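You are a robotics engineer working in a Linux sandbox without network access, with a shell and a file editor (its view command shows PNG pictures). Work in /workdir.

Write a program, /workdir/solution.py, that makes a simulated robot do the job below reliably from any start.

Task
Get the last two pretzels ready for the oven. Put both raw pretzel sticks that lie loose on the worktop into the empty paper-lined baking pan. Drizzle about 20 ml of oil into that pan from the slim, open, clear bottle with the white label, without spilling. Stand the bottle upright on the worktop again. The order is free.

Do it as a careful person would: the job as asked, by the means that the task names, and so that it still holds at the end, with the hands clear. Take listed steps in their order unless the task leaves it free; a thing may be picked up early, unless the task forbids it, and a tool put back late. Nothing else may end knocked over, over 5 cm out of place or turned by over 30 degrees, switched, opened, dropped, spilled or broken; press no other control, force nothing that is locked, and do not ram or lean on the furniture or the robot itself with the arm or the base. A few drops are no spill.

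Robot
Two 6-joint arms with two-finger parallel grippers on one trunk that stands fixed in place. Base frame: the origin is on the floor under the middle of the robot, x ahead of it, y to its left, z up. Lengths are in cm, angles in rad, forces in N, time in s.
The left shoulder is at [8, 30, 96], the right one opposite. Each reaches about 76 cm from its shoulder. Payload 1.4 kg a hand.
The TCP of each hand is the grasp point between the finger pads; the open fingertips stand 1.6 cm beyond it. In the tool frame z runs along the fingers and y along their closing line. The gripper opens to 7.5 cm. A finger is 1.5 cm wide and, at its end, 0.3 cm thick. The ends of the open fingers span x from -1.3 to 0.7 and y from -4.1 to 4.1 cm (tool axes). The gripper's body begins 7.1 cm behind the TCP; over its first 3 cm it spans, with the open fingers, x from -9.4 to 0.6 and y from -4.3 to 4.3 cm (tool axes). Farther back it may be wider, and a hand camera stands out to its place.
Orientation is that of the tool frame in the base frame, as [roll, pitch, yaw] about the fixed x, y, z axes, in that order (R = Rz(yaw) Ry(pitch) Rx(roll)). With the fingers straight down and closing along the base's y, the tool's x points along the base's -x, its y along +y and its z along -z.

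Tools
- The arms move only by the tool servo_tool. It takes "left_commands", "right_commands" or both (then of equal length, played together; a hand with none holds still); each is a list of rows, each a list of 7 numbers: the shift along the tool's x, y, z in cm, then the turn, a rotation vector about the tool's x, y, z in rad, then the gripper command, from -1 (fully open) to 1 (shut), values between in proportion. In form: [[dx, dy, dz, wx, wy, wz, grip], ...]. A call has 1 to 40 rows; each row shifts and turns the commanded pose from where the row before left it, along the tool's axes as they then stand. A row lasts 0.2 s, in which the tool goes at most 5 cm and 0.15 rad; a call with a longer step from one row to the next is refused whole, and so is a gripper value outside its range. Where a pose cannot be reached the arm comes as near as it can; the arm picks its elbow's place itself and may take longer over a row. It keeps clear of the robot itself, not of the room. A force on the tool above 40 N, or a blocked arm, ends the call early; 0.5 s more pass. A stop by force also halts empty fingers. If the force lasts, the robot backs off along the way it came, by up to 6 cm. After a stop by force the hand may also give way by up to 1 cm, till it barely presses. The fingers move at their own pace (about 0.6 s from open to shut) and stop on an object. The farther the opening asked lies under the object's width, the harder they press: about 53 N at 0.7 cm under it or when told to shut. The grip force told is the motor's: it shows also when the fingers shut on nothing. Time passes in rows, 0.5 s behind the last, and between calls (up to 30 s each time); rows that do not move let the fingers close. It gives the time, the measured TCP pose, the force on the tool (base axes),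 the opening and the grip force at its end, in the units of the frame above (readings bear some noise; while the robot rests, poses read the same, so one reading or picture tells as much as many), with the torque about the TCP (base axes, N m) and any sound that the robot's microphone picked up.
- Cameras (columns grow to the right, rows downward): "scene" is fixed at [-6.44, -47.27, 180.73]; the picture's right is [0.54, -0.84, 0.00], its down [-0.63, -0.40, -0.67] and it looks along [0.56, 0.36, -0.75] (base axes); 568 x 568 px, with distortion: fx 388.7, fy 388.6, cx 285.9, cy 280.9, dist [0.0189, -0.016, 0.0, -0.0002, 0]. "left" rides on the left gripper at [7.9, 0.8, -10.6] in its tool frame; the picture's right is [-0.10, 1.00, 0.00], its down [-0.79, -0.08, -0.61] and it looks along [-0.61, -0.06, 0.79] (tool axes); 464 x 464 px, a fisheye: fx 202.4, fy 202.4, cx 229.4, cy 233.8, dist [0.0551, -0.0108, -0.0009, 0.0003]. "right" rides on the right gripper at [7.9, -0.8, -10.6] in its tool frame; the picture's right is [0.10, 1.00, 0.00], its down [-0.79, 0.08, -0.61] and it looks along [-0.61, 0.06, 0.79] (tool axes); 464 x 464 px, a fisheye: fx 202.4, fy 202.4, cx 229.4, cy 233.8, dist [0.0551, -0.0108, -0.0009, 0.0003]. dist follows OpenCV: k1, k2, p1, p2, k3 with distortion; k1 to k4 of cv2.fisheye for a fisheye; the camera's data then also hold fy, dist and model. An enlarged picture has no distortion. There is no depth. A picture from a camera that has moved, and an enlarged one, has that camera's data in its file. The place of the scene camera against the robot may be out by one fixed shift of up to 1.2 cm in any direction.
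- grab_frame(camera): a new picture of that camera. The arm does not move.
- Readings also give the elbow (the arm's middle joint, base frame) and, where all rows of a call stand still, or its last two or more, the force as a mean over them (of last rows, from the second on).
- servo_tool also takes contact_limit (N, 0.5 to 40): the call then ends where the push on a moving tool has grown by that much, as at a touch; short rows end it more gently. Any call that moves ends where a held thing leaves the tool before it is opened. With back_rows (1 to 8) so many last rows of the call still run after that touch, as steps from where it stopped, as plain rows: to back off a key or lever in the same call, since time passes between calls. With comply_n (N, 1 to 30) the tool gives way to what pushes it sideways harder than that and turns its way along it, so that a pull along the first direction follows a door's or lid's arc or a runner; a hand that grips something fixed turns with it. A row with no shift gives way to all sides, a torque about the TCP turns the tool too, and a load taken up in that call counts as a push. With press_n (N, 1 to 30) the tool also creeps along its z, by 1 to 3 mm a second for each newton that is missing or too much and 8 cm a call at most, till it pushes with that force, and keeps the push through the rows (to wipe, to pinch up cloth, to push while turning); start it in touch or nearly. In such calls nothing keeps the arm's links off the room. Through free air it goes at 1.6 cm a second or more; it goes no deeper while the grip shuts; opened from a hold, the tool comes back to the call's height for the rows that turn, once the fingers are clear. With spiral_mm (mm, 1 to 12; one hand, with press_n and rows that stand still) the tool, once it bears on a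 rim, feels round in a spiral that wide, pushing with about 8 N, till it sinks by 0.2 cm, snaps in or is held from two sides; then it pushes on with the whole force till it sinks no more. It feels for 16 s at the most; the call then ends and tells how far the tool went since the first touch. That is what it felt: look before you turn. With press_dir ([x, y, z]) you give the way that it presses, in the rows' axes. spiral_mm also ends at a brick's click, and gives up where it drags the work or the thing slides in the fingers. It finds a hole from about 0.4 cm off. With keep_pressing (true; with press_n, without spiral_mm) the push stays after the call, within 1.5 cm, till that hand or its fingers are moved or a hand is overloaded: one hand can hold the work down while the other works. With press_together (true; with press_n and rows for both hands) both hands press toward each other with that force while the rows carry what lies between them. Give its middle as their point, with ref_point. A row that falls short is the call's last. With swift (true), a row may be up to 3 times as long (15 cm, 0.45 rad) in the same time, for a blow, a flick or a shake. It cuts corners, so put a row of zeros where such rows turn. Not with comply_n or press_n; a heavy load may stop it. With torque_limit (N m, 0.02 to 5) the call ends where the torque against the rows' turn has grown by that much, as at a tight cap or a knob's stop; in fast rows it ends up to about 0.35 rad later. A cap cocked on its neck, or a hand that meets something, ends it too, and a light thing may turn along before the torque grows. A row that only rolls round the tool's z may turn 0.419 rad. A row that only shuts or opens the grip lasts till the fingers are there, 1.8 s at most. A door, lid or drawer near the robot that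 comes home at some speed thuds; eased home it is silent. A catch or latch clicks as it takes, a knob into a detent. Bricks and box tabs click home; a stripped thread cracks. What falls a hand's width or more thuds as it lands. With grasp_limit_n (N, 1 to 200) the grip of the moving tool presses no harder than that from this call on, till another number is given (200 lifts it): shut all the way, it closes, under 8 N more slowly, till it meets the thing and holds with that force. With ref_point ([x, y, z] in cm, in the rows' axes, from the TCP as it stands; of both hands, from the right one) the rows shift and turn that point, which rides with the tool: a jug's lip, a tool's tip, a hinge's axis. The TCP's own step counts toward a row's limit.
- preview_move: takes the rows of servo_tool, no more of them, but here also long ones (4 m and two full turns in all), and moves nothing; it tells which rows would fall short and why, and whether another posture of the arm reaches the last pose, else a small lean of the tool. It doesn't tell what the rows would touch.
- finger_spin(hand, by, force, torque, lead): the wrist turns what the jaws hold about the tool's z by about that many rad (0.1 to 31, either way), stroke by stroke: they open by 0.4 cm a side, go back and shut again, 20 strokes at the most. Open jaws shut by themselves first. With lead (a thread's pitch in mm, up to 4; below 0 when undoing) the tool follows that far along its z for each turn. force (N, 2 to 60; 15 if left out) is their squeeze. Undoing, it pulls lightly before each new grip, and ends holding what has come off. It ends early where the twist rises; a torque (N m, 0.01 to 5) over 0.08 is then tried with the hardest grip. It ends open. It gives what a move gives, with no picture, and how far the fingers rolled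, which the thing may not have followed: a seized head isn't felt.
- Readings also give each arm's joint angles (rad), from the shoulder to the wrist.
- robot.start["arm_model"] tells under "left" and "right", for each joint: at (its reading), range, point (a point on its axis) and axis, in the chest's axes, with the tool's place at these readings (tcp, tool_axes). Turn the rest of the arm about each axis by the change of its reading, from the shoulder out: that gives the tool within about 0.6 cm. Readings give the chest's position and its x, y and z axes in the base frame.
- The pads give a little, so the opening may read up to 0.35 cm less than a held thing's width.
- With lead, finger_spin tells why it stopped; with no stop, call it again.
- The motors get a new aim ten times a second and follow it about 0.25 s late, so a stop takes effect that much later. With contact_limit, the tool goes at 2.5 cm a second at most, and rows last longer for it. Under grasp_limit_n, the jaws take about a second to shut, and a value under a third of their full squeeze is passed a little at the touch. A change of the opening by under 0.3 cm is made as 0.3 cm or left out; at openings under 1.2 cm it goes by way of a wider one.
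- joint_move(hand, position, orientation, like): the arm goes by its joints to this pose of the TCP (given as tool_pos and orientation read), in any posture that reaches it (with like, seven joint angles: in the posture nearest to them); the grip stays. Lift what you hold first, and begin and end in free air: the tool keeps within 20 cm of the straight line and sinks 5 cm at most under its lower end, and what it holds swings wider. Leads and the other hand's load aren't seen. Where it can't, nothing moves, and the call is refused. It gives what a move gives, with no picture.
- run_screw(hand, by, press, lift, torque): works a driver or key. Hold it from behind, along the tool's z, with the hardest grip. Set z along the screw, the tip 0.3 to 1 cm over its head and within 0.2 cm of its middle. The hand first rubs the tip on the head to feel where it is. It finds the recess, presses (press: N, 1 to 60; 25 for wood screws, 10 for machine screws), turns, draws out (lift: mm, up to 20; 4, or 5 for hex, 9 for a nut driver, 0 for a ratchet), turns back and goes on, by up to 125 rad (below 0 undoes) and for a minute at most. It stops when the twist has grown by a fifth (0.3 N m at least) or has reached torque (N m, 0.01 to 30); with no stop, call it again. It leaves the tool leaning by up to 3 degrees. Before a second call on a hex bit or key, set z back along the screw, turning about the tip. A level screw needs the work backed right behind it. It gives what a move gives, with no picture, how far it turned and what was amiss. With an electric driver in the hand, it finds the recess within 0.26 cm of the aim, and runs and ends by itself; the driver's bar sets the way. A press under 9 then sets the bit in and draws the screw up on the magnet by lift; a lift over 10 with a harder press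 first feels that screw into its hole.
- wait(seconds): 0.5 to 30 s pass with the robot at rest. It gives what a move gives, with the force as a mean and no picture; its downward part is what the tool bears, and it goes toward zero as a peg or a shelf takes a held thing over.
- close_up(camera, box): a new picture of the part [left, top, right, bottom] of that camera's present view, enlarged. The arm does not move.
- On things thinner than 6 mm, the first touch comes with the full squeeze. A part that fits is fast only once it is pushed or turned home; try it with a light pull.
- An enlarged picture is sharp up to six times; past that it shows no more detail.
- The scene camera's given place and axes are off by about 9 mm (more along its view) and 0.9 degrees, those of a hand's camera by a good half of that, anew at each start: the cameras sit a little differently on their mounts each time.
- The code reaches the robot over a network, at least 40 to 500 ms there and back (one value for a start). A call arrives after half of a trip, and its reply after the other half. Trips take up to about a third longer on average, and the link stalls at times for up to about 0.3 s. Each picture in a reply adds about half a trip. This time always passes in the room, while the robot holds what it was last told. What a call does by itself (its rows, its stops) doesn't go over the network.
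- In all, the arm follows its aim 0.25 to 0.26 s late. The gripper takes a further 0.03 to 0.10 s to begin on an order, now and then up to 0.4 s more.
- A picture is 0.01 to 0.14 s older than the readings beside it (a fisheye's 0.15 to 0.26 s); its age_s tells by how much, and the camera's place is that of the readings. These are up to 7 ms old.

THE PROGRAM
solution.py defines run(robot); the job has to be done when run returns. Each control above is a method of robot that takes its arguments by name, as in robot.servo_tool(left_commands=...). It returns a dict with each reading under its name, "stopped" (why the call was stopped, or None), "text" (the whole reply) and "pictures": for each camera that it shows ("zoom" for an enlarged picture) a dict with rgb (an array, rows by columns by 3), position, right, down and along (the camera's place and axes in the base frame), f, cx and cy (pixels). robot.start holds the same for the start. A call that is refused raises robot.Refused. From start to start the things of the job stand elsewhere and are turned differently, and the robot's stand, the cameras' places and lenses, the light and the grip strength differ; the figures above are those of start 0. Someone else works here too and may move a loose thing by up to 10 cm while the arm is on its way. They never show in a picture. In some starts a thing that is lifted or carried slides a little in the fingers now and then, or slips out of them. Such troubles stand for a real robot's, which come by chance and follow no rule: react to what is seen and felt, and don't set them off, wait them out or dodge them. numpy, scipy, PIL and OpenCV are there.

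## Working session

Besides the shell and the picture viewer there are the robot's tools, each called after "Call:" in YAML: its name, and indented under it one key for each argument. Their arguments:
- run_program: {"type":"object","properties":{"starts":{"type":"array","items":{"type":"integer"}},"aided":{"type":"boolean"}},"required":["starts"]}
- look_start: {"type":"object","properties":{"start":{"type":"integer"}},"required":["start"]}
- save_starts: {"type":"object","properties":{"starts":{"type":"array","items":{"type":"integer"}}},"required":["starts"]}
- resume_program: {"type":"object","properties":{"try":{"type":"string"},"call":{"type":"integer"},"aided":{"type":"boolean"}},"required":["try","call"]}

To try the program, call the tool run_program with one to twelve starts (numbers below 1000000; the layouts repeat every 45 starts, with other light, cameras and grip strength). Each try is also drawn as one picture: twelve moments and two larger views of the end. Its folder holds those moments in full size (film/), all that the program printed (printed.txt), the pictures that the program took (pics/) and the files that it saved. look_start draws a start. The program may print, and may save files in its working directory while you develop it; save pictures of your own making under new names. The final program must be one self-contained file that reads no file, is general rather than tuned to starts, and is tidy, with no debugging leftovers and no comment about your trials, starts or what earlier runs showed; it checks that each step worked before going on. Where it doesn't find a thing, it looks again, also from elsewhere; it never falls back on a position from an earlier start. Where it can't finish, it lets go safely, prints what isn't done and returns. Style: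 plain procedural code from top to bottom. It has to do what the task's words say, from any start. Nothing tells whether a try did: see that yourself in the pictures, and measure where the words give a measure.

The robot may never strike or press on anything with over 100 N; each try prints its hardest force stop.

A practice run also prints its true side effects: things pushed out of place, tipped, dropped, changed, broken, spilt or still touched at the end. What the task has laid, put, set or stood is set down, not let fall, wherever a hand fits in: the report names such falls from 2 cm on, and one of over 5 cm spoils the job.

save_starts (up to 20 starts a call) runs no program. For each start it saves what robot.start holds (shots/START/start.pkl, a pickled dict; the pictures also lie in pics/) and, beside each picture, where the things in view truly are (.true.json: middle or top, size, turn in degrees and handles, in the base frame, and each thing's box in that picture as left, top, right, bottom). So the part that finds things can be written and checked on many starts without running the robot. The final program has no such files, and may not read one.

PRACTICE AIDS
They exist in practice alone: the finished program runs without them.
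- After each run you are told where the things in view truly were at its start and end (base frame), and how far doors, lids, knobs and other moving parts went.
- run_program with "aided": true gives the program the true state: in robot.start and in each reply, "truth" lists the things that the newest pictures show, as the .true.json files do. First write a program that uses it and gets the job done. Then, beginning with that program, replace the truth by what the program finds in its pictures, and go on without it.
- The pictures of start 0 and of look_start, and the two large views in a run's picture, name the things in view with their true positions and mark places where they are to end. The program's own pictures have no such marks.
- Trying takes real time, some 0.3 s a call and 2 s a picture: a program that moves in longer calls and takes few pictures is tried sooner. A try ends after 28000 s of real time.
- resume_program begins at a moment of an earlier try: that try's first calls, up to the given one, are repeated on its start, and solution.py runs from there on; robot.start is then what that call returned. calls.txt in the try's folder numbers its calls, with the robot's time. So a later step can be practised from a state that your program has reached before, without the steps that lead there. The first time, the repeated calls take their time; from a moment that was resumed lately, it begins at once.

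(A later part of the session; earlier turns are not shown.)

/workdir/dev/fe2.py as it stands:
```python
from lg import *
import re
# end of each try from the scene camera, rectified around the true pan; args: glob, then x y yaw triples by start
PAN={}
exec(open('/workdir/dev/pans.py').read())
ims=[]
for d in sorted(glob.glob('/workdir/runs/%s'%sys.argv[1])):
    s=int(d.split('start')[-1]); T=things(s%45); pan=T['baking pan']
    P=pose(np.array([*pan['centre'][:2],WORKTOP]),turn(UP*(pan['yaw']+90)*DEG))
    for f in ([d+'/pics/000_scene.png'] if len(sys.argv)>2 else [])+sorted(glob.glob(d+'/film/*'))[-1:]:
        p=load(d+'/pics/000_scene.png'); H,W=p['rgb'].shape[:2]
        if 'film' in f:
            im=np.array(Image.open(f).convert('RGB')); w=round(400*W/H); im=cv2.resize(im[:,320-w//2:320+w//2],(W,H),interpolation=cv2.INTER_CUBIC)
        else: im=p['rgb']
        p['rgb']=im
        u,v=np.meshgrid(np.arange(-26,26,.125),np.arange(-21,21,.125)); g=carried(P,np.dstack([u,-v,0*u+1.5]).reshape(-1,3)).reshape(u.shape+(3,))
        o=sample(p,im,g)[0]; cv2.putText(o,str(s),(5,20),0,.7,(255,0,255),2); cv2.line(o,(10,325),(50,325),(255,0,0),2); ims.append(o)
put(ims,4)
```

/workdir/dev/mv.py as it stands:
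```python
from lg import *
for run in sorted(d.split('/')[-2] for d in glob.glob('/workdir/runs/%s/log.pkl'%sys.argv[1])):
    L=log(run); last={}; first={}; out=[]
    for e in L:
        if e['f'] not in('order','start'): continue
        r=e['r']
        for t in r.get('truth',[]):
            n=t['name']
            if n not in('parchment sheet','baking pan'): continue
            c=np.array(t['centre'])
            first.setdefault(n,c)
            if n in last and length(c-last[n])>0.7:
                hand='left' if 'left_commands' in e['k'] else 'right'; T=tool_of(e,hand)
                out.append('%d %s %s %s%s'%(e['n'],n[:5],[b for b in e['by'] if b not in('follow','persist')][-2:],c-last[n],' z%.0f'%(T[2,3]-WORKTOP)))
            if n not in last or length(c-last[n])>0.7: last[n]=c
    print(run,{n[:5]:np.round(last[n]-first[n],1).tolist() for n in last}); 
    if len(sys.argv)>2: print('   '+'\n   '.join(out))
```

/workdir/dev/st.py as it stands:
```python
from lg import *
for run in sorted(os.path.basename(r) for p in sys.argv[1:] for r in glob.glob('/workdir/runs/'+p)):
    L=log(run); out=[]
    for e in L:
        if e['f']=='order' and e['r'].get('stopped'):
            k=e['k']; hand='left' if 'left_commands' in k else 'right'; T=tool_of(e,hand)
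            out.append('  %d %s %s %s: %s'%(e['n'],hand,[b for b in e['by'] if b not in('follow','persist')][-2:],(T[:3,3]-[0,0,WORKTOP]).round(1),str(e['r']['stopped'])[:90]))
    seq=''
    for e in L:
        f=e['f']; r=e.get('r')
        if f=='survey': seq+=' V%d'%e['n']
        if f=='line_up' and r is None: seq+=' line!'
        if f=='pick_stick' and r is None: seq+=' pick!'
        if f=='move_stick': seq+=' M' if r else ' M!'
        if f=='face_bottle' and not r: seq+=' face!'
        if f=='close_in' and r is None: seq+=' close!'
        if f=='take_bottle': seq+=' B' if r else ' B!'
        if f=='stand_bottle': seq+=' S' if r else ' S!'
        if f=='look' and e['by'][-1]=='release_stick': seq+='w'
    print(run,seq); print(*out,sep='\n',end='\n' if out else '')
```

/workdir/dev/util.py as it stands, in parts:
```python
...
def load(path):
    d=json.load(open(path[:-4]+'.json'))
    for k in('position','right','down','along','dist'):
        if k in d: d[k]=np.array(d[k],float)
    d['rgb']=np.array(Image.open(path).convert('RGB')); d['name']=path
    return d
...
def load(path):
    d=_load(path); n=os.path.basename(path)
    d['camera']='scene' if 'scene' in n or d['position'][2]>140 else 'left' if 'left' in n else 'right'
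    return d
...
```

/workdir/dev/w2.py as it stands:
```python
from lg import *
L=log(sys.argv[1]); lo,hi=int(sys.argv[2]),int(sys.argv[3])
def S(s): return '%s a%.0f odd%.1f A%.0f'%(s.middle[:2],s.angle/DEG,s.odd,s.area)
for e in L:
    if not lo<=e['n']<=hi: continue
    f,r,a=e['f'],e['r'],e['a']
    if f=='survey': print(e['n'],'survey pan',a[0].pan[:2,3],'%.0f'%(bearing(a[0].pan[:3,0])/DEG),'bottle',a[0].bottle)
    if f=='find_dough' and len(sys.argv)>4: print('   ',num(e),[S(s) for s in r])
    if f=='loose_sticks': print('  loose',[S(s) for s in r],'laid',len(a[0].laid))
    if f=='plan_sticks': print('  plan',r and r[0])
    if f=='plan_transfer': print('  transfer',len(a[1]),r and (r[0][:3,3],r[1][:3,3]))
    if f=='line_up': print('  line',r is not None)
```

Call:
run_program:
  starts: [120,108,180,254,164,321,67,327,89,97,141,83]
  aided: true

```text
start 120: the program ran to its end; ended at 116 s after 72 calls; force stops 0; side effects: none; picture: runs/036_start120/film.png
truly, at the start (base frame, cm): pretzel stick middle [49.2, 5.9, 92.8]; baking pan middle [55.5, -24.9, 92.7], turned 90.0 degrees; pretzel stick middle [58.7, 3.7, 92.9]; oil bottle middle [47.6, -49.6, 102.1], turned -139.0 degrees; worktop top [74.0, -74.0, 91.8], turned -90.0 degrees; gap cover strip middle [65.1, 20.2, 91.2], turned -90.0 degrees; parchment sheet middle [54.9, -25.5, 92.7], its own corners [[75.2, -38.8, 93.9], [75.0, -12.1, 93.9], [34.9, -12.0, 94.0], [34.7, -38.7, 94.6]], 99% lying open; oil bottle cap middle [57.0, -65.0, 92.5], turned -90.0 degrees
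truly, at the end (base frame, cm): pretzel stick middle [60.5, -32.9, 93.3]; baking pan middle [55.5, -24.9, 92.7], turned 90.0 degrees; pretzel stick middle [51.8, -20.9, 93.4]; oil bottle middle [47.6, -49.6, 102.1], turned -139.0 degrees; worktop top [74.0, -74.0, 91.8], turned -90.0 degrees; parchment sheet middle [53.8, -25.1, 93.1], its own corners [[72.0, -40.5, 95.5], [75.6, -14.9, 94.2], [36.1, -8.9, 94.8], [31.8, -35.4, 94.4]], 95% lying open; hood light switch middle [58.6, 39.1, 151.4], turned to 10.0 degrees (shut -10.0, open 10.0)
truly, parts that move: utensil drawer slides from 0 (shut) to 400 (open) mm: 0 at the start, 0 to 0 on the way, 0 at the end; baking soda box flap turns from 0 (shut) to 170 (open) degrees: 84 at the start, 84 to 84 on the way, 84 at the end; right front burner knob turns from 0 (shut) to 290 (open) degrees: 0 at the start, 0 to 0 on the way, 0 at the end; corn starch box flap turns from 0 (shut) to 170 (open) degrees: 100 at the start, 100 to 100 on the way, 100 at the end; cutlery drawer slides from 0 (shut) to 400 (open) mm: 0 at the start, 0 to 0 on the way, 0 at the end; hood light switch turns from -10 (shut) to 10 (open) degrees: 10 at the start, 10 to 10 on the way, 10 at the end
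Sticks laid in the pan: 2. Oil poured: 20.0 ml.
real 442 s

start 108: the program ran to its end; ended at 127 s after 72 calls; force stops 0; side effects: none; picture: runs/036_start108/film.png
truly, at the start (base frame, cm): pretzel stick middle [49.2, 5.9, 92.8]; baking pan middle [61.0, -23.0, 92.7], turned -90.0 degrees; pretzel stick middle [58.7, 3.7, 92.9]; oil bottle middle [45.9, -48.6, 102.1], turned 176.0 degrees; parchment sheet middle [61.6, -22.4, 92.7], its own corners [[41.3, -9.1, 94.0], [41.5, -35.8, 93.9], [81.7, -35.9, 94.0], [81.7, -9.1, 94.6]], 99% lying open; gap cover strip middle [65.1, 20.2, 91.2], turned -90.0 degrees; cutlery drawer middle [62.5, -52.2, 77.0], slid to 0.0 (shut 0.0, open 40.0); utensil drawer middle [62.4, -4.4, 77.0], slid to 0.0 (shut 0.0, open 40.0); oven door middle [39.9, 59.6, 57.2], turned to -0.0 degrees (shut 0.0, open 88.0); oil bottle cap middle [57.0, -65.0, 92.5], turned -90.0 degrees
truly, at the end (base frame, cm): pretzel stick middle [58.7, -19.3, 93.3]; baking pan middle [61.0, -23.0, 92.7], turned -90.0 degrees; pretzel stick middle [57.7, -30.4, 93.5]; oil bottle middle [45.9, -48.6, 102.1], turned 176.0 degrees; worktop top [74.0, -74.0, 91.8], turned -90.0 degrees; parchment sheet middle [58.6, -23.1, 92.9], its own corners [[40.8, -8.1, 95.6], [39.5, -34.8, 97.6], [77.6, -38.0, 93.8], [79.8, -11.3, 93.3]], 96% lying open
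truly, parts that move: cutlery drawer slides from 0 (shut) to 400 (open) mm: 0 at the start, 0 to 0 on the way, 0 at the end; utensil drawer slides from 0 (shut) to 400 (open) mm: 0 at the start, 0 to 0 on the way, 0 at the end; oven door turns from 0 (shut) to 88 (open) degrees: -0 at the start, -0 to -0 on the way, -0 at the end; corn starch box flap turns from 0 (shut) to 170 (open) degrees: 100 at the start, 100 to 100 on the way, 100 at the end; baking soda box flap turns from 0 (shut) to 170 (open) degrees: 84 at the start, 84 to 84 on the way, 84 at the end; right front burner knob turns from 0 (shut) to 290 (open) degrees: 0 at the start, 0 to 0 on the way, 0 at the end
Sticks laid in the pan: 2. Oil poured: 20.0 ml.
real 473 s

start 180: the program ran to its end; ended at 139 s after 70 calls; force stops 0; side effects: none; picture: runs/036_start180/film.png
truly, at the start (base frame, cm): pretzel stick middle [49.2, 5.9, 92.8]; baking pan middle [58.0, -24.7, 92.7], turned 0.0 degrees; pretzel stick middle [58.7, 3.7, 92.9]; oil bottle middle [56.6, -57.0, 102.1], turned 109.0 degrees; parchment sheet middle [57.4, -24.1, 92.7], its own corners [[44.1, -44.4, 94.0], [70.9, -44.1, 93.9], [70.8, -4.0, 94.0], [44.0, -4.0, 94.6]], 99% lying open; gap cover strip middle [65.1, 20.2, 91.2], turned -90.0 degrees; cutlery drawer middle [62.5, -52.2, 77.0], slid to 0.0 (shut 0.0, open 40.0); utensil drawer middle [62.4, -4.4, 77.0], slid to 0.0 (shut 0.0, open 40.0); oil bottle cap middle [57.0, -65.0, 92.5], turned -90.0 degrees; oven door middle [39.9, 59.6, 57.2], turned to -0.0 degrees (shut 0.0, open 88.0)
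truly, at the end (base frame, cm): pretzel stick middle [57.5, -19.7, 93.3]; baking pan middle [58.0, -24.7, 92.7], turned 0.0 degrees; pretzel stick middle [60.2, -35.9, 93.5]; oil bottle middle [56.6, -57.0, 102.1], turned 109.0 degrees; worktop top [74.0, -74.0, 91.8], turned -90.0 degrees; parchment sheet middle [54.9, -24.5, 93.0], its own corners [[43.8, -45.3, 95.4], [70.3, -43.3, 92.8], [66.2, -3.5, 94.6], [39.6, -5.7, 95.2]], 98% lying open
truly, parts that move: cutlery drawer slides from 0 (shut) to 400 (open) mm: 0 at the start, 0 to 0 on the way, 0 at the end; utensil drawer slides from 0 (shut) to 400 (open) mm: 0 at the start, 0 to 0 on the way, 0 at the end; oven door turns from 0 (shut) to 88 (open) degrees: -0 at the start, -0 to -0 on the way, -0 at the end; corn starch box flap turns from 0 (shut) to 170 (open) degrees: 100 at the start, 100 to 100 on the way, 100 at the end; baking soda box flap turns from 0 (shut) to 170 (open) degrees: 84 at the start, 84 to 84 on the way, 84 at the end; right front burner knob turns from 0 (shut) to 290 (open) degrees: 0 at the start, 0 to 0 on the way, 0 at the end
Sticks laid in the pan: 2. Oil poured: 20.0 ml.
real 422 s

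start 254: the program ran to its end; ended at 139 s after 70 calls; force stops 0; side effects: none; picture: runs/036_start254/film.png
truly, at the start (base frame, cm): pretzel stick middle [49.2, 15.9, 92.8]; baking pan middle [61.0, -13.0, 92.7], turned -90.0 degrees; pretzel stick middle [58.7, 13.7, 92.9]; oil bottle middle [49.2, -35.0, 102.1], turned -23.0 degrees; worktop top [74.0, -64.0, 91.8], turned -90.0 degrees; gap cover strip middle [65.1, 30.2, 91.2], turned -90.0 degrees; parchment sheet middle [61.6, -12.4, 92.7], its own corners [[41.3, 0.9, 94.0], [41.5, -25.8, 93.9], [81.7, -25.9, 94.0], [81.7, 0.9, 94.6]], 99% lying open; cutlery drawer middle [62.5, -42.2, 77.0], slid to 0.0 (shut 0.0, open 40.0); oil bottle cap middle [57.0, -55.0, 92.5], turned -90.0 degrees; utensil drawer middle [62.4, 5.6, 77.0], slid to 0.0 (shut 0.0, open 40.0)
truly, at the end (base frame, cm): pretzel stick middle [57.5, -18.0, 93.6]; baking pan middle [61.0, -13.0, 92.7], turned -90.0 degrees; pretzel stick middle [58.4, -7.7, 93.4]; oil bottle middle [49.2, -35.0, 102.1], turned -23.0 degrees; worktop top [74.0, -64.0, 91.8], turned -90.0 degrees
truly, parts that move: cutlery drawer slides from 0 (shut) to 400 (open) mm: 0 at the start, 0 to 0 on the way, 0 at the end; utensil drawer slides from 0 (shut) to 400 (open) mm: 0 at the start, 0 to 0 on the way, 0 at the end; corn starch box flap turns from 0 (shut) to 170 (open) degrees: 100 at the start, 100 to 100 on the way, 100 at the end; baking soda box flap turns from 0 (shut) to 170 (open) degrees: 84 at the start, 84 to 84 on the way, 84 at the end; right front burner knob turns from 0 (shut) to 290 (open) degrees: 0 at the start, 0 to 0 on the way, 0 at the end
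Sticks laid in the pan: 2. Oil poured: 20.0 ml.
real 478 s

start 164: the program ran to its end; ended at 162 s after 82 calls; force stops 0; side effects: none; picture: runs/036_start164/film.png
truly, at the start (base frame, cm): pretzel stick middle [49.2, 15.9, 92.8]; baking pan middle [61.0, -13.0, 92.7], turned -90.0 degrees; pretzel stick middle [58.7, 13.7, 92.9]; oil bottle middle [49.2, -35.0, 102.1], turned -23.0 degrees; worktop top [74.0, -64.0, 91.8], turned -90.0 degrees; gap cover strip middle [65.1, 30.2, 91.2], turned -90.0 degrees; parchment sheet middle [61.6, -12.4, 92.7], its own corners [[41.3, 0.9, 94.0], [41.5, -25.8, 93.9], [81.7, -25.9, 94.0], [81.7, 0.9, 94.6]], 99% lying open; cutlery drawer middle [62.5, -42.2, 77.0], slid to 0.0 (shut 0.0, open 40.0); oil bottle cap middle [57.0, -55.0, 92.5], turned -90.0 degrees; utensil drawer middle [62.4, 5.6, 77.0], slid to 0.0 (shut 0.0, open 40.0)
truly, at the end (base frame, cm): pretzel stick middle [67.7, -18.6, 93.5]; baking pan middle [61.0, -13.0, 92.7], turned -90.0 degrees; pretzel stick middle [51.0, -13.9, 93.4]; oil bottle middle [49.2, -35.0, 102.1], turned -23.0 degrees; worktop top [74.0, -64.0, 91.8], turned -90.0 degrees
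truly, parts that move: cutlery drawer slides from 0 (shut) to 400 (open) mm: 0 at the start, 0 to 0 on the way, 0 at the end; utensil drawer slides from 0 (shut) to 400 (open) mm: 0 at the start, 0 to 0 on the way, 0 at the end; baking soda box flap turns from 0 (shut) to 170 (open) degrees: 84 at the start, 84 to 84 on the way, 84 at the end; right front burner knob turns from 0 (shut) to 290 (open) degrees: 0 at the start, 0 to 0 on the way, 0 at the end; corn starch box flap turns from 0 (shut) to 170 (open) degrees: 100 at the start, 100 to 100 on the way, 100 at the end
Sticks laid in the pan: 2. Oil poured: 20.0 ml.
real 456 s

start 321: the program ran to its end; ended at 130 s after 68 calls; force stops 0; side effects: none; picture: runs/036_start321/film.png
truly, at the start (base frame, cm): pretzel stick middle [49.2, 15.9, 92.8]; baking pan middle [61.0, -13.0, 92.7], turned -90.0 degrees; pretzel stick middle [58.7, 13.7, 92.9]; oil bottle middle [44.9, -33.0, 102.1], turned -19.0 degrees; worktop top [74.0, -64.0, 91.8], turned -90.0 degrees; parchment sheet middle [61.6, -12.4, 92.7], its own corners [[41.3, 0.9, 94.0], [41.5, -25.8, 93.9], [81.7, -25.9, 94.0], [81.7, 0.9, 94.6]], 99% lying open; gap cover strip middle [65.1, 30.2, 91.2], turned -90.0 degrees; cutlery drawer middle [62.5, -42.2, 77.0], slid to 0.0 (shut 0.0, open 40.0); utensil drawer middle [62.4, 5.6, 77.0], slid to 0.0 (shut 0.0, open 40.0); oil bottle cap middle [57.0, -55.0, 92.5], turned -90.0 degrees
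truly, at the end (base frame, cm): pretzel stick middle [57.5, -8.9, 94.3]; baking pan middle [61.0, -13.0, 92.7], turned -90.0 degrees; pretzel stick middle [56.0, -8.1, 93.3]; oil bottle middle [44.9, -33.0, 102.1], turned -19.0 degrees; worktop top [74.0, -64.0, 91.8], turned -90.0 degrees
truly, parts that move: cutlery drawer slides from 0 (shut) to 400 (open) mm: 0 at the start, 0 to 0 on the way, 0 at the end; utensil drawer slides from 0 (shut) to 400 (open) mm: 0 at the start, 0 to 0 on the way, 0 at the end; baking soda box flap turns from 0 (shut) to 170 (open) degrees: 84 at the start, 84 to 84 on the way, 84 at the end; corn starch box flap turns from 0 (shut) to 170 (open) degrees: 100 at the start, 100 to 100 on the way, 100 at the end
Sticks laid in the pan: 2. Oil poured: 20.0 ml.
real 391 s

start 67: the program ran to its end; ended at 130 s after 69 calls; force stops 0; side effects: none; picture: runs/036_start67/film.png
truly, at the start (base frame, cm): pretzel stick middle [39.2, 25.9, 92.8]; baking pan middle [47.2, -6.7, 92.7], turned 94.0 degrees; pretzel stick middle [48.7, 23.7, 92.9]; oil bottle middle [42.0, -29.0, 102.1], turned -120.0 degrees; worktop top [64.0, -54.0, 91.8], turned -90.0 degrees; oil bottle cap middle [47.0, -45.0, 92.5], turned -90.0 degrees; gap cover strip middle [55.1, 40.2, 91.2], turned -90.0 degrees; utensil drawer middle [52.4, 15.6, 77.0], slid to 0.0 (shut 0.0, open 40.0); pastry brush middle [60.0, -47.0, 92.4], turned -86.0 degrees; cutlery drawer middle [52.5, -32.2, 77.0], slid to 0.0 (shut 0.0, open 40.0); parchment sheet middle [46.7, -7.3, 92.7], its own corners [[67.9, -19.1, 94.0], [65.6, 7.5, 94.0], [25.7, 4.6, 94.0], [27.5, -22.1, 94.6]], 100% lying open
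truly, at the end (base frame, cm): pretzel stick middle [37.7, -6.7, 93.3]; baking pan middle [47.2, -6.7, 92.7], turned 94.0 degrees; pretzel stick middle [52.6, -5.0, 93.7]; oil bottle middle [42.0, -29.0, 102.1], turned -120.0 degrees; worktop top [64.0, -54.0, 91.8], turned -90.0 degrees; oil bottle cap middle [47.0, -45.0, 92.5], turned -90.0 degrees; gap cover strip middle [55.1, 40.2, 91.2], turned -90.0 degrees; parchment sheet middle [45.9, -6.1, 92.8], its own corners [[67.0, -17.8, 93.7], [65.0, 8.9, 93.7], [24.8, 5.6, 94.4], [27.5, -21.1, 94.9]], 99% lying open
truly, parts that move: utensil drawer slides from 0 (shut) to 400 (open) mm: 0 at the start, 0 to 0 on the way, 0 at the end; cutlery drawer slides from 0 (shut) to 400 (open) mm: 0 at the start, 0 to 0 on the way, 0 at the end; baking soda box flap turns from 0 (shut) to 170 (open) degrees: 84 at the start, 84 to 84 on the way, 84 at the end; corn starch box flap turns from 0 (shut) to 170 (open) degrees: 100 at the start, 100 to 100 on the way, 100 at the end
Sticks laid in the pan: 2. Oil poured: 20.0 ml.
real 487 s

start 327: the program ran to its end; ended at 121 s after 70 calls; force stops 0; side effects: none; picture: runs/036_start327/film.png
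truly, at the start (base frame, cm): pretzel stick middle [44.2, 20.9, 92.8]; baking pan middle [56.0, -8.0, 92.7], turned -90.0 degrees; pretzel stick middle [53.7, 18.7, 92.9]; oil bottle middle [56.5, -37.5, 102.1], turned -86.0 degrees; worktop top [69.0, -59.0, 91.8], turned -90.0 degrees; oil bottle cap middle [52.0, -50.0, 92.5], turned -90.0 degrees; cutlery drawer middle [57.5, -37.2, 77.0], slid to 0.0 (shut 0.0, open 40.0); gap cover strip middle [60.1, 35.2, 91.2], turned -90.0 degrees; utensil drawer middle [57.4, 10.6, 77.0], slid to 0.0 (shut 0.0, open 40.0); pastry brush middle [65.0, -52.0, 92.4], turned -86.0 degrees; parchment sheet middle [56.6, -7.4, 92.7], its own corners [[36.3, 5.9, 94.0], [36.5, -20.8, 93.9], [76.7, -20.9, 94.0], [76.7, 5.9, 94.6]], 99% lying open; ramekin middle [71.0, -35.0, 94.1], turned -90.0 degrees
truly, at the end (base frame, cm): pretzel stick middle [48.3, -6.8, 93.3]; baking pan middle [56.0, -8.0, 92.7], turned -90.0 degrees; pretzel stick middle [59.5, -5.8, 93.4]; oil bottle middle [56.5, -37.5, 102.1], turned -86.0 degrees; worktop top [69.0, -59.0, 91.8], turned -90.0 degrees; oil bottle cap middle [52.0, -50.0, 92.5], turned -90.0 degrees; gap cover strip middle [60.1, 35.2, 91.2], turned -90.0 degrees
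truly, parts that move: cutlery drawer slides from 0 (shut) to 400 (open) mm: 0 at the start, 0 to 0 on the way, 0 at the end; utensil drawer slides from 0 (shut) to 400 (open) mm: 0 at the start, 0 to 0 on the way, 0 at the end; right front burner knob turns from 0 (shut) to 290 (open) degrees: 0 at the start, 0 to 0 on the way, 0 at the end; corn starch box flap turns from 0 (shut) to 170 (open) degrees: 100 at the start, 100 to 100 on the way, 100 at the end; baking soda box flap turns from 0 (shut) to 170 (open) degrees: 84 at the start, 84 to 84 on the way, 84 at the end
Sticks laid in the pan: 2. Oil poured: 20.0 ml.
real 431 s

start 89: the program ran to its end; ended at 154 s after 72 calls; force stops 0; side effects: none; picture: runs/036_start89/film.png
truly, at the start (base frame, cm): pretzel stick middle [39.2, 25.9, 92.8]; baking pan middle [51.0, -3.0, 92.7], turned -90.0 degrees; pretzel stick middle [48.7, 23.7, 92.9]; oil bottle middle [56.6, -26.8, 102.1], turned -1.0 degrees; worktop top [64.0, -54.0, 91.8], turned -90.0 degrees; oil bottle cap middle [47.0, -45.0, 92.5], turned -90.0 degrees; gap cover strip middle [55.1, 40.2, 91.2], turned -90.0 degrees; utensil drawer middle [52.4, 15.6, 77.0], slid to 0.0 (shut 0.0, open 40.0); pastry brush middle [60.0, -47.0, 92.4], turned -86.0 degrees; parchment sheet middle [51.6, -2.4, 92.7], its own corners [[31.3, 10.9, 94.0], [31.5, -15.8, 93.9], [71.7, -15.9, 94.0], [71.7, 10.9, 94.6]], 99% lying open; cutlery drawer middle [52.5, -32.2, 77.0], slid to 0.0 (shut 0.0, open 40.0)
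truly, at the end (base frame, cm): pretzel stick middle [42.6, -1.4, 93.3]; baking pan middle [51.0, -3.0, 92.7], turned -90.0 degrees; pretzel stick middle [55.7, 2.0, 93.7]; oil bottle middle [56.6, -26.8, 102.1], turned -1.0 degrees; worktop top [64.0, -54.0, 91.8], turned -90.0 degrees; oil bottle cap middle [47.0, -45.0, 92.5], turned -90.0 degrees; gap cover strip middle [55.1, 40.2, 91.2], turned -90.0 degrees; parchment sheet middle [50.9, 0.2, 93.1], its own corners [[31.4, 14.1, 96.1], [31.1, -12.3, 94.8], [70.3, -14.1, 93.8], [71.7, 12.6, 94.9]], 94% lying open
truly, parts that move: utensil drawer slides from 0 (shut) to 400 (open) mm: 0 at the start, 0 to 0 on the way, 0 at the end; cutlery drawer slides from 0 (shut) to 400 (open) mm: 0 at the start, 0 to 0 on the way, 0 at the end; right front burner knob turns from 0 (shut) to 290 (open) degrees: 0 at the start, 0 to 0 on the way, 0 at the end; corn starch box flap turns from 0 (shut) to 170 (open) degrees: 100 at the start, 100 to 100 on the way, 100 at the end; baking soda box flap turns from 0 (shut) to 170 (open) degrees: 84 at the start, 84 to 84 on the way, 84 at the end
Sticks laid in the pan: 2. Oil poured: 20.0 ml.
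real 463 s

start 97: the program ran to its end; ended at 130 s after 72 calls; force stops 0; side effects: none; picture: runs/036_start97/film.png
truly, at the start (base frame, cm): pretzel stick middle [49.2, 5.9, 92.8]; baking pan middle [59.2, -28.2, 92.7], turned -91.0 degrees; pretzel stick middle [58.7, 3.7, 92.9]; oil bottle middle [50.8, -56.9, 102.1], turned -54.0 degrees; worktop top [74.0, -74.0, 91.8], turned -90.0 degrees; parchment sheet middle [59.8, -27.7, 92.7], its own corners [[39.7, -13.9, 93.9], [39.5, -40.6, 94.0], [79.5, -41.5, 94.0], [80.3, -14.8, 94.6]], 100% lying open; gap cover strip middle [65.1, 20.2, 91.2], turned -90.0 degrees; cutlery drawer middle [62.5, -52.2, 77.0], slid to 0.0 (shut 0.0, open 40.0); oil bottle cap middle [57.0, -65.0, 92.5], turned -90.0 degrees; oven door middle [39.9, 59.6, 57.2], turned to -0.0 degrees (shut 0.0, open 88.0)
truly, at the end (base frame, cm): pretzel stick middle [61.6, -26.0, 93.3]; baking pan middle [59.2, -28.2, 92.7], turned -91.0 degrees; pretzel stick middle [55.9, -34.5, 93.6]; oil bottle middle [50.8, -56.9, 102.1], turned -54.0 degrees; worktop top [74.0, -74.0, 91.8], turned -90.0 degrees; parchment sheet middle [57.8, -26.1, 92.9], its own corners [[38.8, -10.8, 94.9], [36.8, -37.5, 95.4], [76.7, -41.4, 92.4], [79.1, -14.8, 94.1]], 99% lying open
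truly, parts that move: cutlery drawer slides from 0 (shut) to 400 (open) mm: 0 at the start, 0 to 0 on the way, 0 at the end; oven door turns from 0 (shut) to 88 (open) degrees: -0 at the start, -0 to -0 on the way, -0 at the end; utensil drawer slides from 0 (shut) to 400 (open) mm: 0 at the start, 0 to 0 on the way, 0 at the end; corn starch box flap turns from 0 (shut) to 170 (open) degrees: 100 at the start, 100 to 100 on the way, 100 at the end; baking soda box flap turns from 0 (shut) to 170 (open) degrees: 84 at the start, 84 to 84 on the way, 84 at the end; right front burner knob turns from 0 (shut) to 290 (open) degrees: 0 at the start, 0 to 0 on the way, 0 at the end
Sticks laid in the pan: 2. Oil poured: 20.0 ml.
real 442 s

start 141: the program ran to its end; ended at 135 s after 68 calls; force stops 0; side effects: none; picture: runs/036_start141/film.png
truly, at the start (base frame, cm): pretzel stick middle [49.2, 15.9, 92.8]; baking pan middle [61.0, -13.0, 92.7], turned -90.0 degrees; pretzel stick middle [58.7, 13.7, 92.9]; oil bottle middle [44.9, -33.0, 102.1], turned -19.0 degrees; worktop top [74.0, -64.0, 91.8], turned -90.0 degrees; parchment sheet middle [61.6, -12.4, 92.7], its own corners [[41.3, 0.9, 94.0], [41.5, -25.8, 93.9], [81.7, -25.9, 94.0], [81.7, 0.9, 94.6]], 99% lying open; gap cover strip middle [65.1, 30.2, 91.2], turned -90.0 degrees; cutlery drawer middle [62.5, -42.2, 77.0], slid to 0.0 (shut 0.0, open 40.0); oil bottle cap middle [57.0, -55.0, 92.5], turned -90.0 degrees; utensil drawer middle [62.4, 5.6, 77.0], slid to 0.0 (shut 0.0, open 40.0)
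truly, at the end (base frame, cm): pretzel stick middle [57.2, -16.2, 93.3]; baking pan middle [61.0, -13.0, 92.7], turned -90.0 degrees; pretzel stick middle [58.8, -2.9, 93.8]; oil bottle middle [44.9, -33.0, 102.1], turned -19.0 degrees; worktop top [74.0, -64.0, 91.8], turned -90.0 degrees
truly, parts that move: cutlery drawer slides from 0 (shut) to 400 (open) mm: 0 at the start, 0 to 0 on the way, 0 at the end; utensil drawer slides from 0 (shut) to 400 (open) mm: 0 at the start, 0 to 0 on the way, 0 at the end; corn starch box flap turns from 0 (shut) to 170 (open) degrees: 100 at the start, 100 to 100 on the way, 100 at the end; baking soda box flap turns from 0 (shut) to 170 (open) degrees: 84 at the start, 84 to 84 on the way, 84 at the end
Sticks laid in the pan: 2. Oil poured: 20.0 ml.
real 474 s

start 83: the program ran to its end; ended at 193 s after 102 calls; force stops 0; side effects: none; picture: runs/036_start83/film.png
truly, at the start (base frame, cm): pretzel stick middle [39.2, 25.9, 92.8]; baking pan middle [47.1, -2.2, 92.7], turned -83.0 degrees; pretzel stick middle [48.7, 23.7, 92.9]; oil bottle middle [47.3, -33.8, 102.1], turned 156.0 degrees; worktop top [64.0, -54.0, 91.8], turned -90.0 degrees; oil bottle cap middle [47.0, -45.0, 92.5], turned -90.0 degrees; gap cover strip middle [55.1, 40.2, 91.2], turned -90.0 degrees; utensil drawer middle [52.4, 15.6, 77.0], slid to 0.0 (shut 0.0, open 40.0); parchment sheet middle [47.6, -1.6, 92.7], its own corners [[25.7, 9.0, 94.1], [29.5, -17.4, 93.9], [69.2, -12.3, 94.0], [65.9, 14.2, 94.6]], 100% lying open; pastry brush middle [60.0, -47.0, 92.4], turned -86.0 degrees; cutlery drawer middle [52.5, -32.2, 77.0], slid to 0.0 (shut 0.0, open 40.0)
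truly, at the end (base frame, cm): pretzel stick middle [35.8, -4.7, 93.3]; baking pan middle [47.1, -2.2, 92.7], turned -83.0 degrees; pretzel stick middle [53.1, -4.6, 93.7]; oil bottle middle [47.3, -33.8, 102.1], turned 156.0 degrees; worktop top [64.0, -54.0, 91.8], turned -90.0 degrees; oil bottle cap middle [47.0, -45.0, 92.5], turned -90.0 degrees; gap cover strip middle [55.1, 40.2, 91.2], turned -90.0 degrees; parchment sheet middle [46.7, -0.7, 92.8], its own corners [[24.8, 9.3, 94.7], [29.3, -17.1, 94.0], [68.8, -10.6, 93.8], [64.7, 15.8, 94.6]], 99% lying open
truly, parts that move: utensil drawer slides from 0 (shut) to 400 (open) mm: 0 at the start, 0 to 0 on the way, 0 at the end; cutlery drawer slides from 0 (shut) to 400 (open) mm: 0 at the start, 0 to 0 on the way, 0 at the end; baking soda box flap turns from 0 (shut) to 170 (open) degrees: 84 at the start, 84 to 84 on the way, 84 at the end; corn starch box flap turns from 0 (shut) to 170 (open) degrees: 100 at the start, 100 to 100 on the way, 100 at the end; hood light switch turns from -10 (shut) to 10 (open) degrees: 10 at the start, 10 to 10 on the way, 10 at the end
Sticks laid in the pan: 1. Oil poured: 20.0 ml.
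Not done: 1 of the two sticks could not be laid in the pan.
real 606 s
```

```bash
cd /workdir/dev; python3 mv.py '036*' v 2>&1 | cut -c1-120 | head -60; python3 z3.py >/dev/null; python3 - <<'E'
import numpy as np
R=np.load('/tmp/R2.npy')
for r in R[R[:,0]==36]: print('%03d %4d L%2d k%d %s s%d g%5.1f sag%4.1f d%3.0f l%4.0f c%4.0f paper %5.1f %5.1f off %5.1f op%.1f'%(r[0],r[1],r[1]%45,r[2],'rl'[int(r[3])],*r[4:]))
E
python3 fe2.py '036*'; python3 st.py '036*' | cut -c1-170
```

```text
036_start108 {'bakin': [0.0, 0.0, 0.0], 'parch': [-3.0, -0.7, 0.2]}
   27 parch ['move_stick', 'put_down'] [-3.  -0.7  0.2] z4
036_start120 {'bakin': [0.0, 0.0, 0.0], 'parch': [-1.1, 0.4, 0.4]}
   60 parch ['move_stick', 'put_down'] [-1.1  0.4  0.4] z4
036_start141 {'bakin': [0.0, 0.0, 0.0], 'parch': [-2.9, -0.3, 0.3]}
   24 parch ['move_stick', 'put_down'] [-2.2 -0.6  0.1] z4
   56 parch ['move_stick', 'put_down'] [-0.7  0.3  0.2] z8
036_start164 {'bakin': [0.0, 0.0, 0.0], 'parch': [-0.5, 0.5, 0.0]}
   36 parch ['release_stick', 'set_opening'] [-0.5  0.5  0. ] z3
036_start180 {'bakin': [0.0, 0.0, 0.0], 'parch': [-2.5, -0.4, 0.3]}
   26 parch ['move_stick', 'put_down'] [-2.5 -0.4  0.3] z4
036_start254 {'bakin': [0.0, 0.0, 0.0], 'parch': [-2.3, 1.0, 0.6]}
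   26 parch ['move_stick', 'put_down'] [-1.4  0.6  0.1] z5
   58 parch ['move_stick', 'put_down'] [-0.9  0.4  0.5] z7
036_start321 {'bakin': [0.0, 0.0, 0.0], 'parch': [-1.4, -0.2, 0.0]}
   25 parch ['move_stick', 'put_down'] [-1.4 -0.2  0. ] z5
036_start327 {'bakin': [0.0, 0.0, 0.0], 'parch': [-1.9, 3.6, 0.8]}
   26 parch ['move_stick', 'put_down'] [-1.   1.5  0.2] z5
   58 parch ['move_stick', 'put_down'] [-0.9  2.1  0.6] z5
036_start67 {'bakin': [0.0, 0.0, 0.0], 'parch': [-0.9, 1.0, 0.1]}
   25 parch ['move_stick', 'put_down'] [-0.9  1.   0.1] z4
036_start83 {'bakin': [0.0, 0.0, 0.0], 'parch': [-0.8, 0.9, 0.1]}
   54 parch ['move_stick', 'put_down'] [-0.8  0.9  0.1] z4
036_start89 {'bakin': [0.0, 0.0, 0.0], 'parch': [-0.6, 2.6, 0.4]}
   27 parch ['move_stick', 'put_down'] [-0.4  1.6  0.3] z5
   60 parch ['move_stick', 'put_down'] [-0.2  1.   0.1] z5
036_start97 {'bakin': [0.0, 0.0, 0.0], 'parch': [-1.9, 1.4, 0.2]}
   24 parch ['move_stick', 'put_down'] [-1.9  1.4  0.2] z4
036  108 L18 k1 r s0 g  3.3 sag 0.8 d 58 l  42 c -12 paper  -3.1   0.1 off  -2.7 op1.6
036  108 L18 k2 r s1 g  1.4 sag 0.8 d 63 l  48 c -27 paper   0.0   0.0 off  -0.6 op1.1
036  120 L30 k1 r s1 g  1.5 sag 0.9 d 63 l  48 c -27 paper   0.1   0.2 off  -0.6 op1.5
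036  120 L30 k2 r s0 g  2.2 sag 0.8 d 57 l  42 c -15 paper  -1.2   0.2 off  -1.3 op1.3
036  141 L 6 k1 r s0 g  1.2 sag-0.4 d 65 l  36 c -27 paper  -2.3   0.1 off  -1.3 op1.2
036  141 L 6 k2 l s1 g  1.7 sag 0.5 d 56 l  42 c  15 paper  -0.9   0.5 off  -0.5 op0.9
036  164 L29 k1 l s1 g  0.8 sag-0.4 d 56 l  36 c  12 paper  -0.6  -0.6 off  -0.0 op1.4
036  164 L29 k2 r s0 g  1.6 sag-0.0 d 64 l  36 c -33 paper   0.0   0.0 off  -4.1 op0.8
036  180 L 0 k1 r s0 g  2.1 sag 0.7 d 57 l  36 c -18 paper  -2.5   0.3 off  -2.1 op1.4
036  180 L 0 k2 r s1 g  1.6 sag 1.0 d 63 l  36 c -33 paper   0.0   0.0 off   0.2 op1.1
036  254 L29 k1 r s0 g  1.7 sag-0.0 d 64 l  36 c -33 paper  -1.0   1.1 off  -1.0 op1.1
036  254 L29 k2 l s1 g  2.2 sag-0.5 d 56 l  36 c  18 paper  -1.0   0.2 off   1.4 op0.9
036  321 L 6 k1 l s1 g  1.5 sag 0.6 d 56 l  36 c  18 paper  -1.4  -0.1 off  -1.2 op1.4
036  321 L 6 k2 r s0 g  1.3 sag-0.6 d 64 l  36 c -30 paper   0.0   0.0 off  -3.0 op0.9
036  327 L12 k1 l s0 g  1.9 sag 0.6 d 40 l  30 c   0 paper  -1.6  -0.6 off  -2.2 op1.6
036  327 L12 k2 l s1 g  2.3 sag 0.7 d 50 l  36 c   6 paper  -2.3  -0.3 off  -2.4 op1.5
036   67 L22 k1 l s0 g  1.8 sag 0.1 d 35 l  18 c   0 paper  -1.2  -0.5 off  -2.1 op1.6
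036   67 L22 k2 l s1 g  1.1 sag 0.3 d 44 l  36 c   0 paper  -0.1   0.2 off  -0.3 op1.2
036   83 L38 k1 l s0 g  1.0 sag-0.1 d 34 l  12 c   0 paper  -0.4  -0.4 off  -0.8 op1.8
036   83 L38 k2 l s1 g  0.8 sag-0.3 d 44 l  36 c   0 paper  -0.7   0.1 off  -0.2 op1.2
036   89 L44 k1 l s1 g  1.4 sag 0.5 d 45 l  36 c   3 paper  -0.7   1.6 off  -1.6 op1.1
036   89 L44 k2 l s0 g  1.7 sag 0.7 d 35 l  12 c   0 paper  -0.9  -0.4 off  -3.6 op1.7
036   97 L 7 k1 r s0 g  2.3 sag 0.3 d 57 l  42 c  -9 paper  -1.9   1.4 off  -1.8 op1.6
036   97 L 7 k2 r s1 g  2.6 sag 0.2 d 64 l  48 c -27 paper  -0.1   0.2 off  -1.5 op1.2
036_start108  V5w M V38w M V71
  56 right ['carry_stick', 'ferry'] [ 51.6 -30.8  17.4]: stopped in row 29 (right hand): the held thing left the tool; the commanded pose is now th
036_start120  V5w M V38w M V71
036_start141  V5w M V35w M V67
  52 left ['carry_stick', 'ferry'] [53.6 -4.6 17.6]: stopped in row 1 (left hand): the held thing left the tool; the commanded pose is now the 
036_start164  V5 line! M! V15w M V46w M V81
  65 right ['carry_stick', 'ferry'] [ 63.6 -17.6  19.1]: stopped in row 3 (right hand): the held thing left the tool; the commanded pose is now the
036_start180  V5w M V37w M V69
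036_start254  V5w M V38w M V69
  26 right ['move_stick', 'put_down'] [ 59.2 -16.8   4.9]: stopped in row 7 (right hand): the held thing left the tool; the commanded pose is now the
  54 left ['carry_stick', 'ferry'] [51.  -4.3 15.9]: stopped in row 34 (left hand): the held thing left the tool; the commanded pose is now the
036_start321  V5w M V36w M! V67
  52 right ['carry_stick', 'ferry'] [57.  -8.7 17.9]: stopped in row 23 (right hand): the held thing left the tool; the commanded pose is now th
036_start327  V5w M V37w M V69
036_start67  V5w M V36w M V68
036_start83  V5w M V35w M V65 V69 V73 V77 V81 V85 V89 V93 V97 V101
036_start89  V5w M V39w M V71
  23 left ['carry_stick', 'ferry'] [48.5  4.9 19.2]: stopped in row 36 (left hand): the held thing left the tool; the commanded pose is now the
036_start97  V5w M V35w M V71
  58 right ['put_down', 'glide'] [ 51.2 -35.2  11.5]: stopped in row 4 (right hand): the held thing left the tool; the commanded pose is now the
```

View /tmp/m.png

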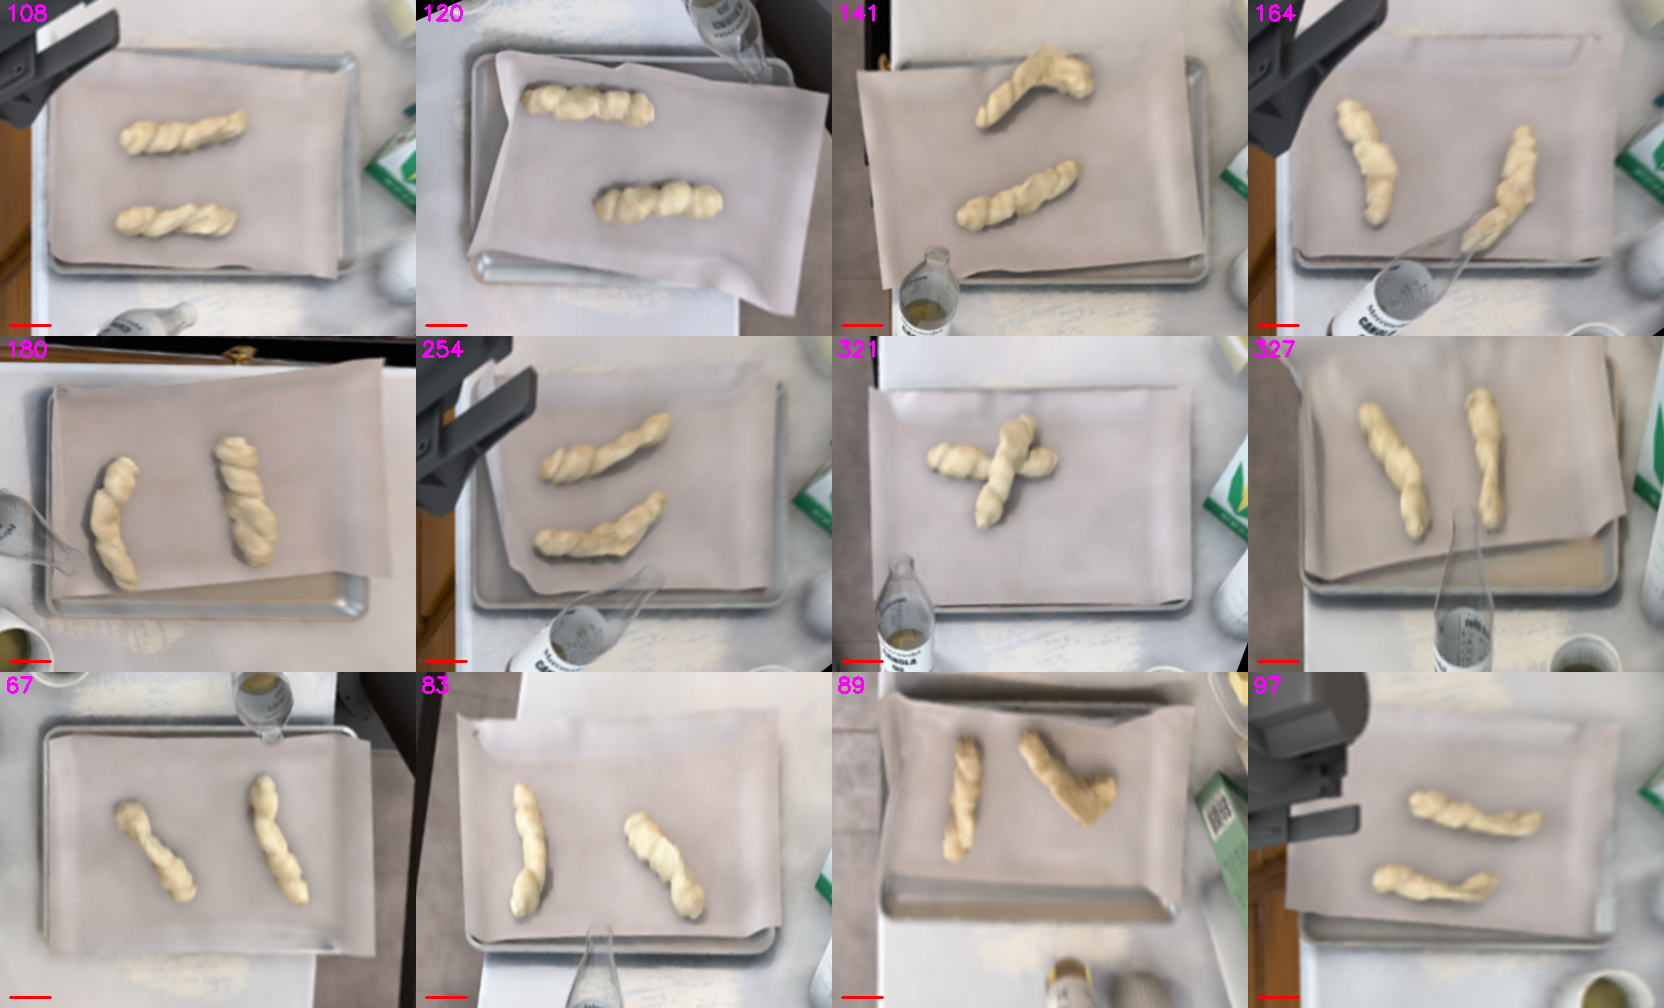

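```bash
cd /workdir/dev && for r in 030 031 032 033 035 036; do echo "$r: $(python3 st.py "$r*" | grep -c "left the tool") stops; ferry/put: $(python3 st.py "$r*" | grep "left the tool" | grep -c "ferry\|put_down")"; done; python3 - <<'E'
import numpy as np
R=np.load('/tmp/R2.npy')
for run in (18,22,30,31,32,33,35,36):
    r=R[R[:,0]==run]; print(run,len(r),'op<=0.95:',[(int(x[1]),'rl'[int(x[3])],int(x[4]),round(x[5],1),int(x[9])) for x in r[r[:,13]<=0.95]],'mean op s0 %.2f s1 %.2f'%(r[r[:,4]==0,13].mean(),r[r[:,4]==1,13].mean()))
E
python3 w2.py 036_start83 0 80 2>&1 | cut -c1-200 | head -30
```

```text
030: 8 stops; ferry/put: 8
031: 3 stops; ferry/put: 3
032: 3 stops; ferry/put: 2
033: 0 stops; ferry/put: 0
035: 3 stops; ferry/put: 3
036: 8 stops; ferry/put: 8
18 24 op<=0.95: [(84, 'r', 1, np.float64(1.1), -33), (89, 'l', 1, np.float64(1.6), 2)] mean op s0 1.60 s1 1.38
22 25 op<=0.95: [(89, 'l', 1, np.float64(1.6), 2)] mean op s0 1.67 s1 1.43
30 25 op<=0.95: [(91, 'l', 1, np.float64(1.4), 0)] mean op s0 1.60 s1 1.36
31 23 op<=0.95: [(174, 'r', 1, np.float64(1.0), -35)] mean op s0 1.42 s1 1.29
32 24 op<=0.95: [] mean op s0 1.48 s1 1.41
33 14 op<=0.95: [] mean op s0 1.48 s1 1.51
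35 21 op<=0.95: [(321, 'r', 0, np.float64(1.4), -29)] mean op s0 1.38 s1 1.39
36 24 op<=0.95: [(141, 'l', 1, np.float64(1.7), 14), (164, 'r', 0, np.float64(1.6), -33), (254, 'l', 1, np.float64(2.2), 17), (321, 'r', 0, np.float64(1.3), -30)] mean op s0 1.38 s1 1.22
5 survey pan [47.4 -3.1] 4 bottle None
  loose ['[39.7 24.7] a99 odd0.1 A43', '[48.9 22.6] a-89 odd0.2 A42'] laid 0
  plan left
  transfer 285 (array([39.9, 23.1, 93.5]), array([35.5, -5.6, 93.8]))
  line True
35 survey pan [47.4 -3.1] 4 bottle [ 47.3 -33.6  91.8]
  loose ['[48.9 22.6] a-89 odd0.2 A43'] laid 1
  plan left
  transfer 251 (array([48.9, 21.2, 93.5]), array([53. , -5.1, 93.6]))
  line True
65 survey pan [47.4 -3.1] 4 bottle [ 47.3 -33.7  91.8]
  loose [] laid 1
69 survey pan [47.4 -3.1] 4 bottle [ 47.3 -33.7  91.8]
  loose [] laid 1
73 survey pan [47.4 -3.1] 4 bottle [ 47.3 -33.7  91.8]
  loose [] laid 1
77 survey pan [47.4 -3.1] 4 bottle [ 47.3 -33.7  91.8]
  loose [] laid 1
```

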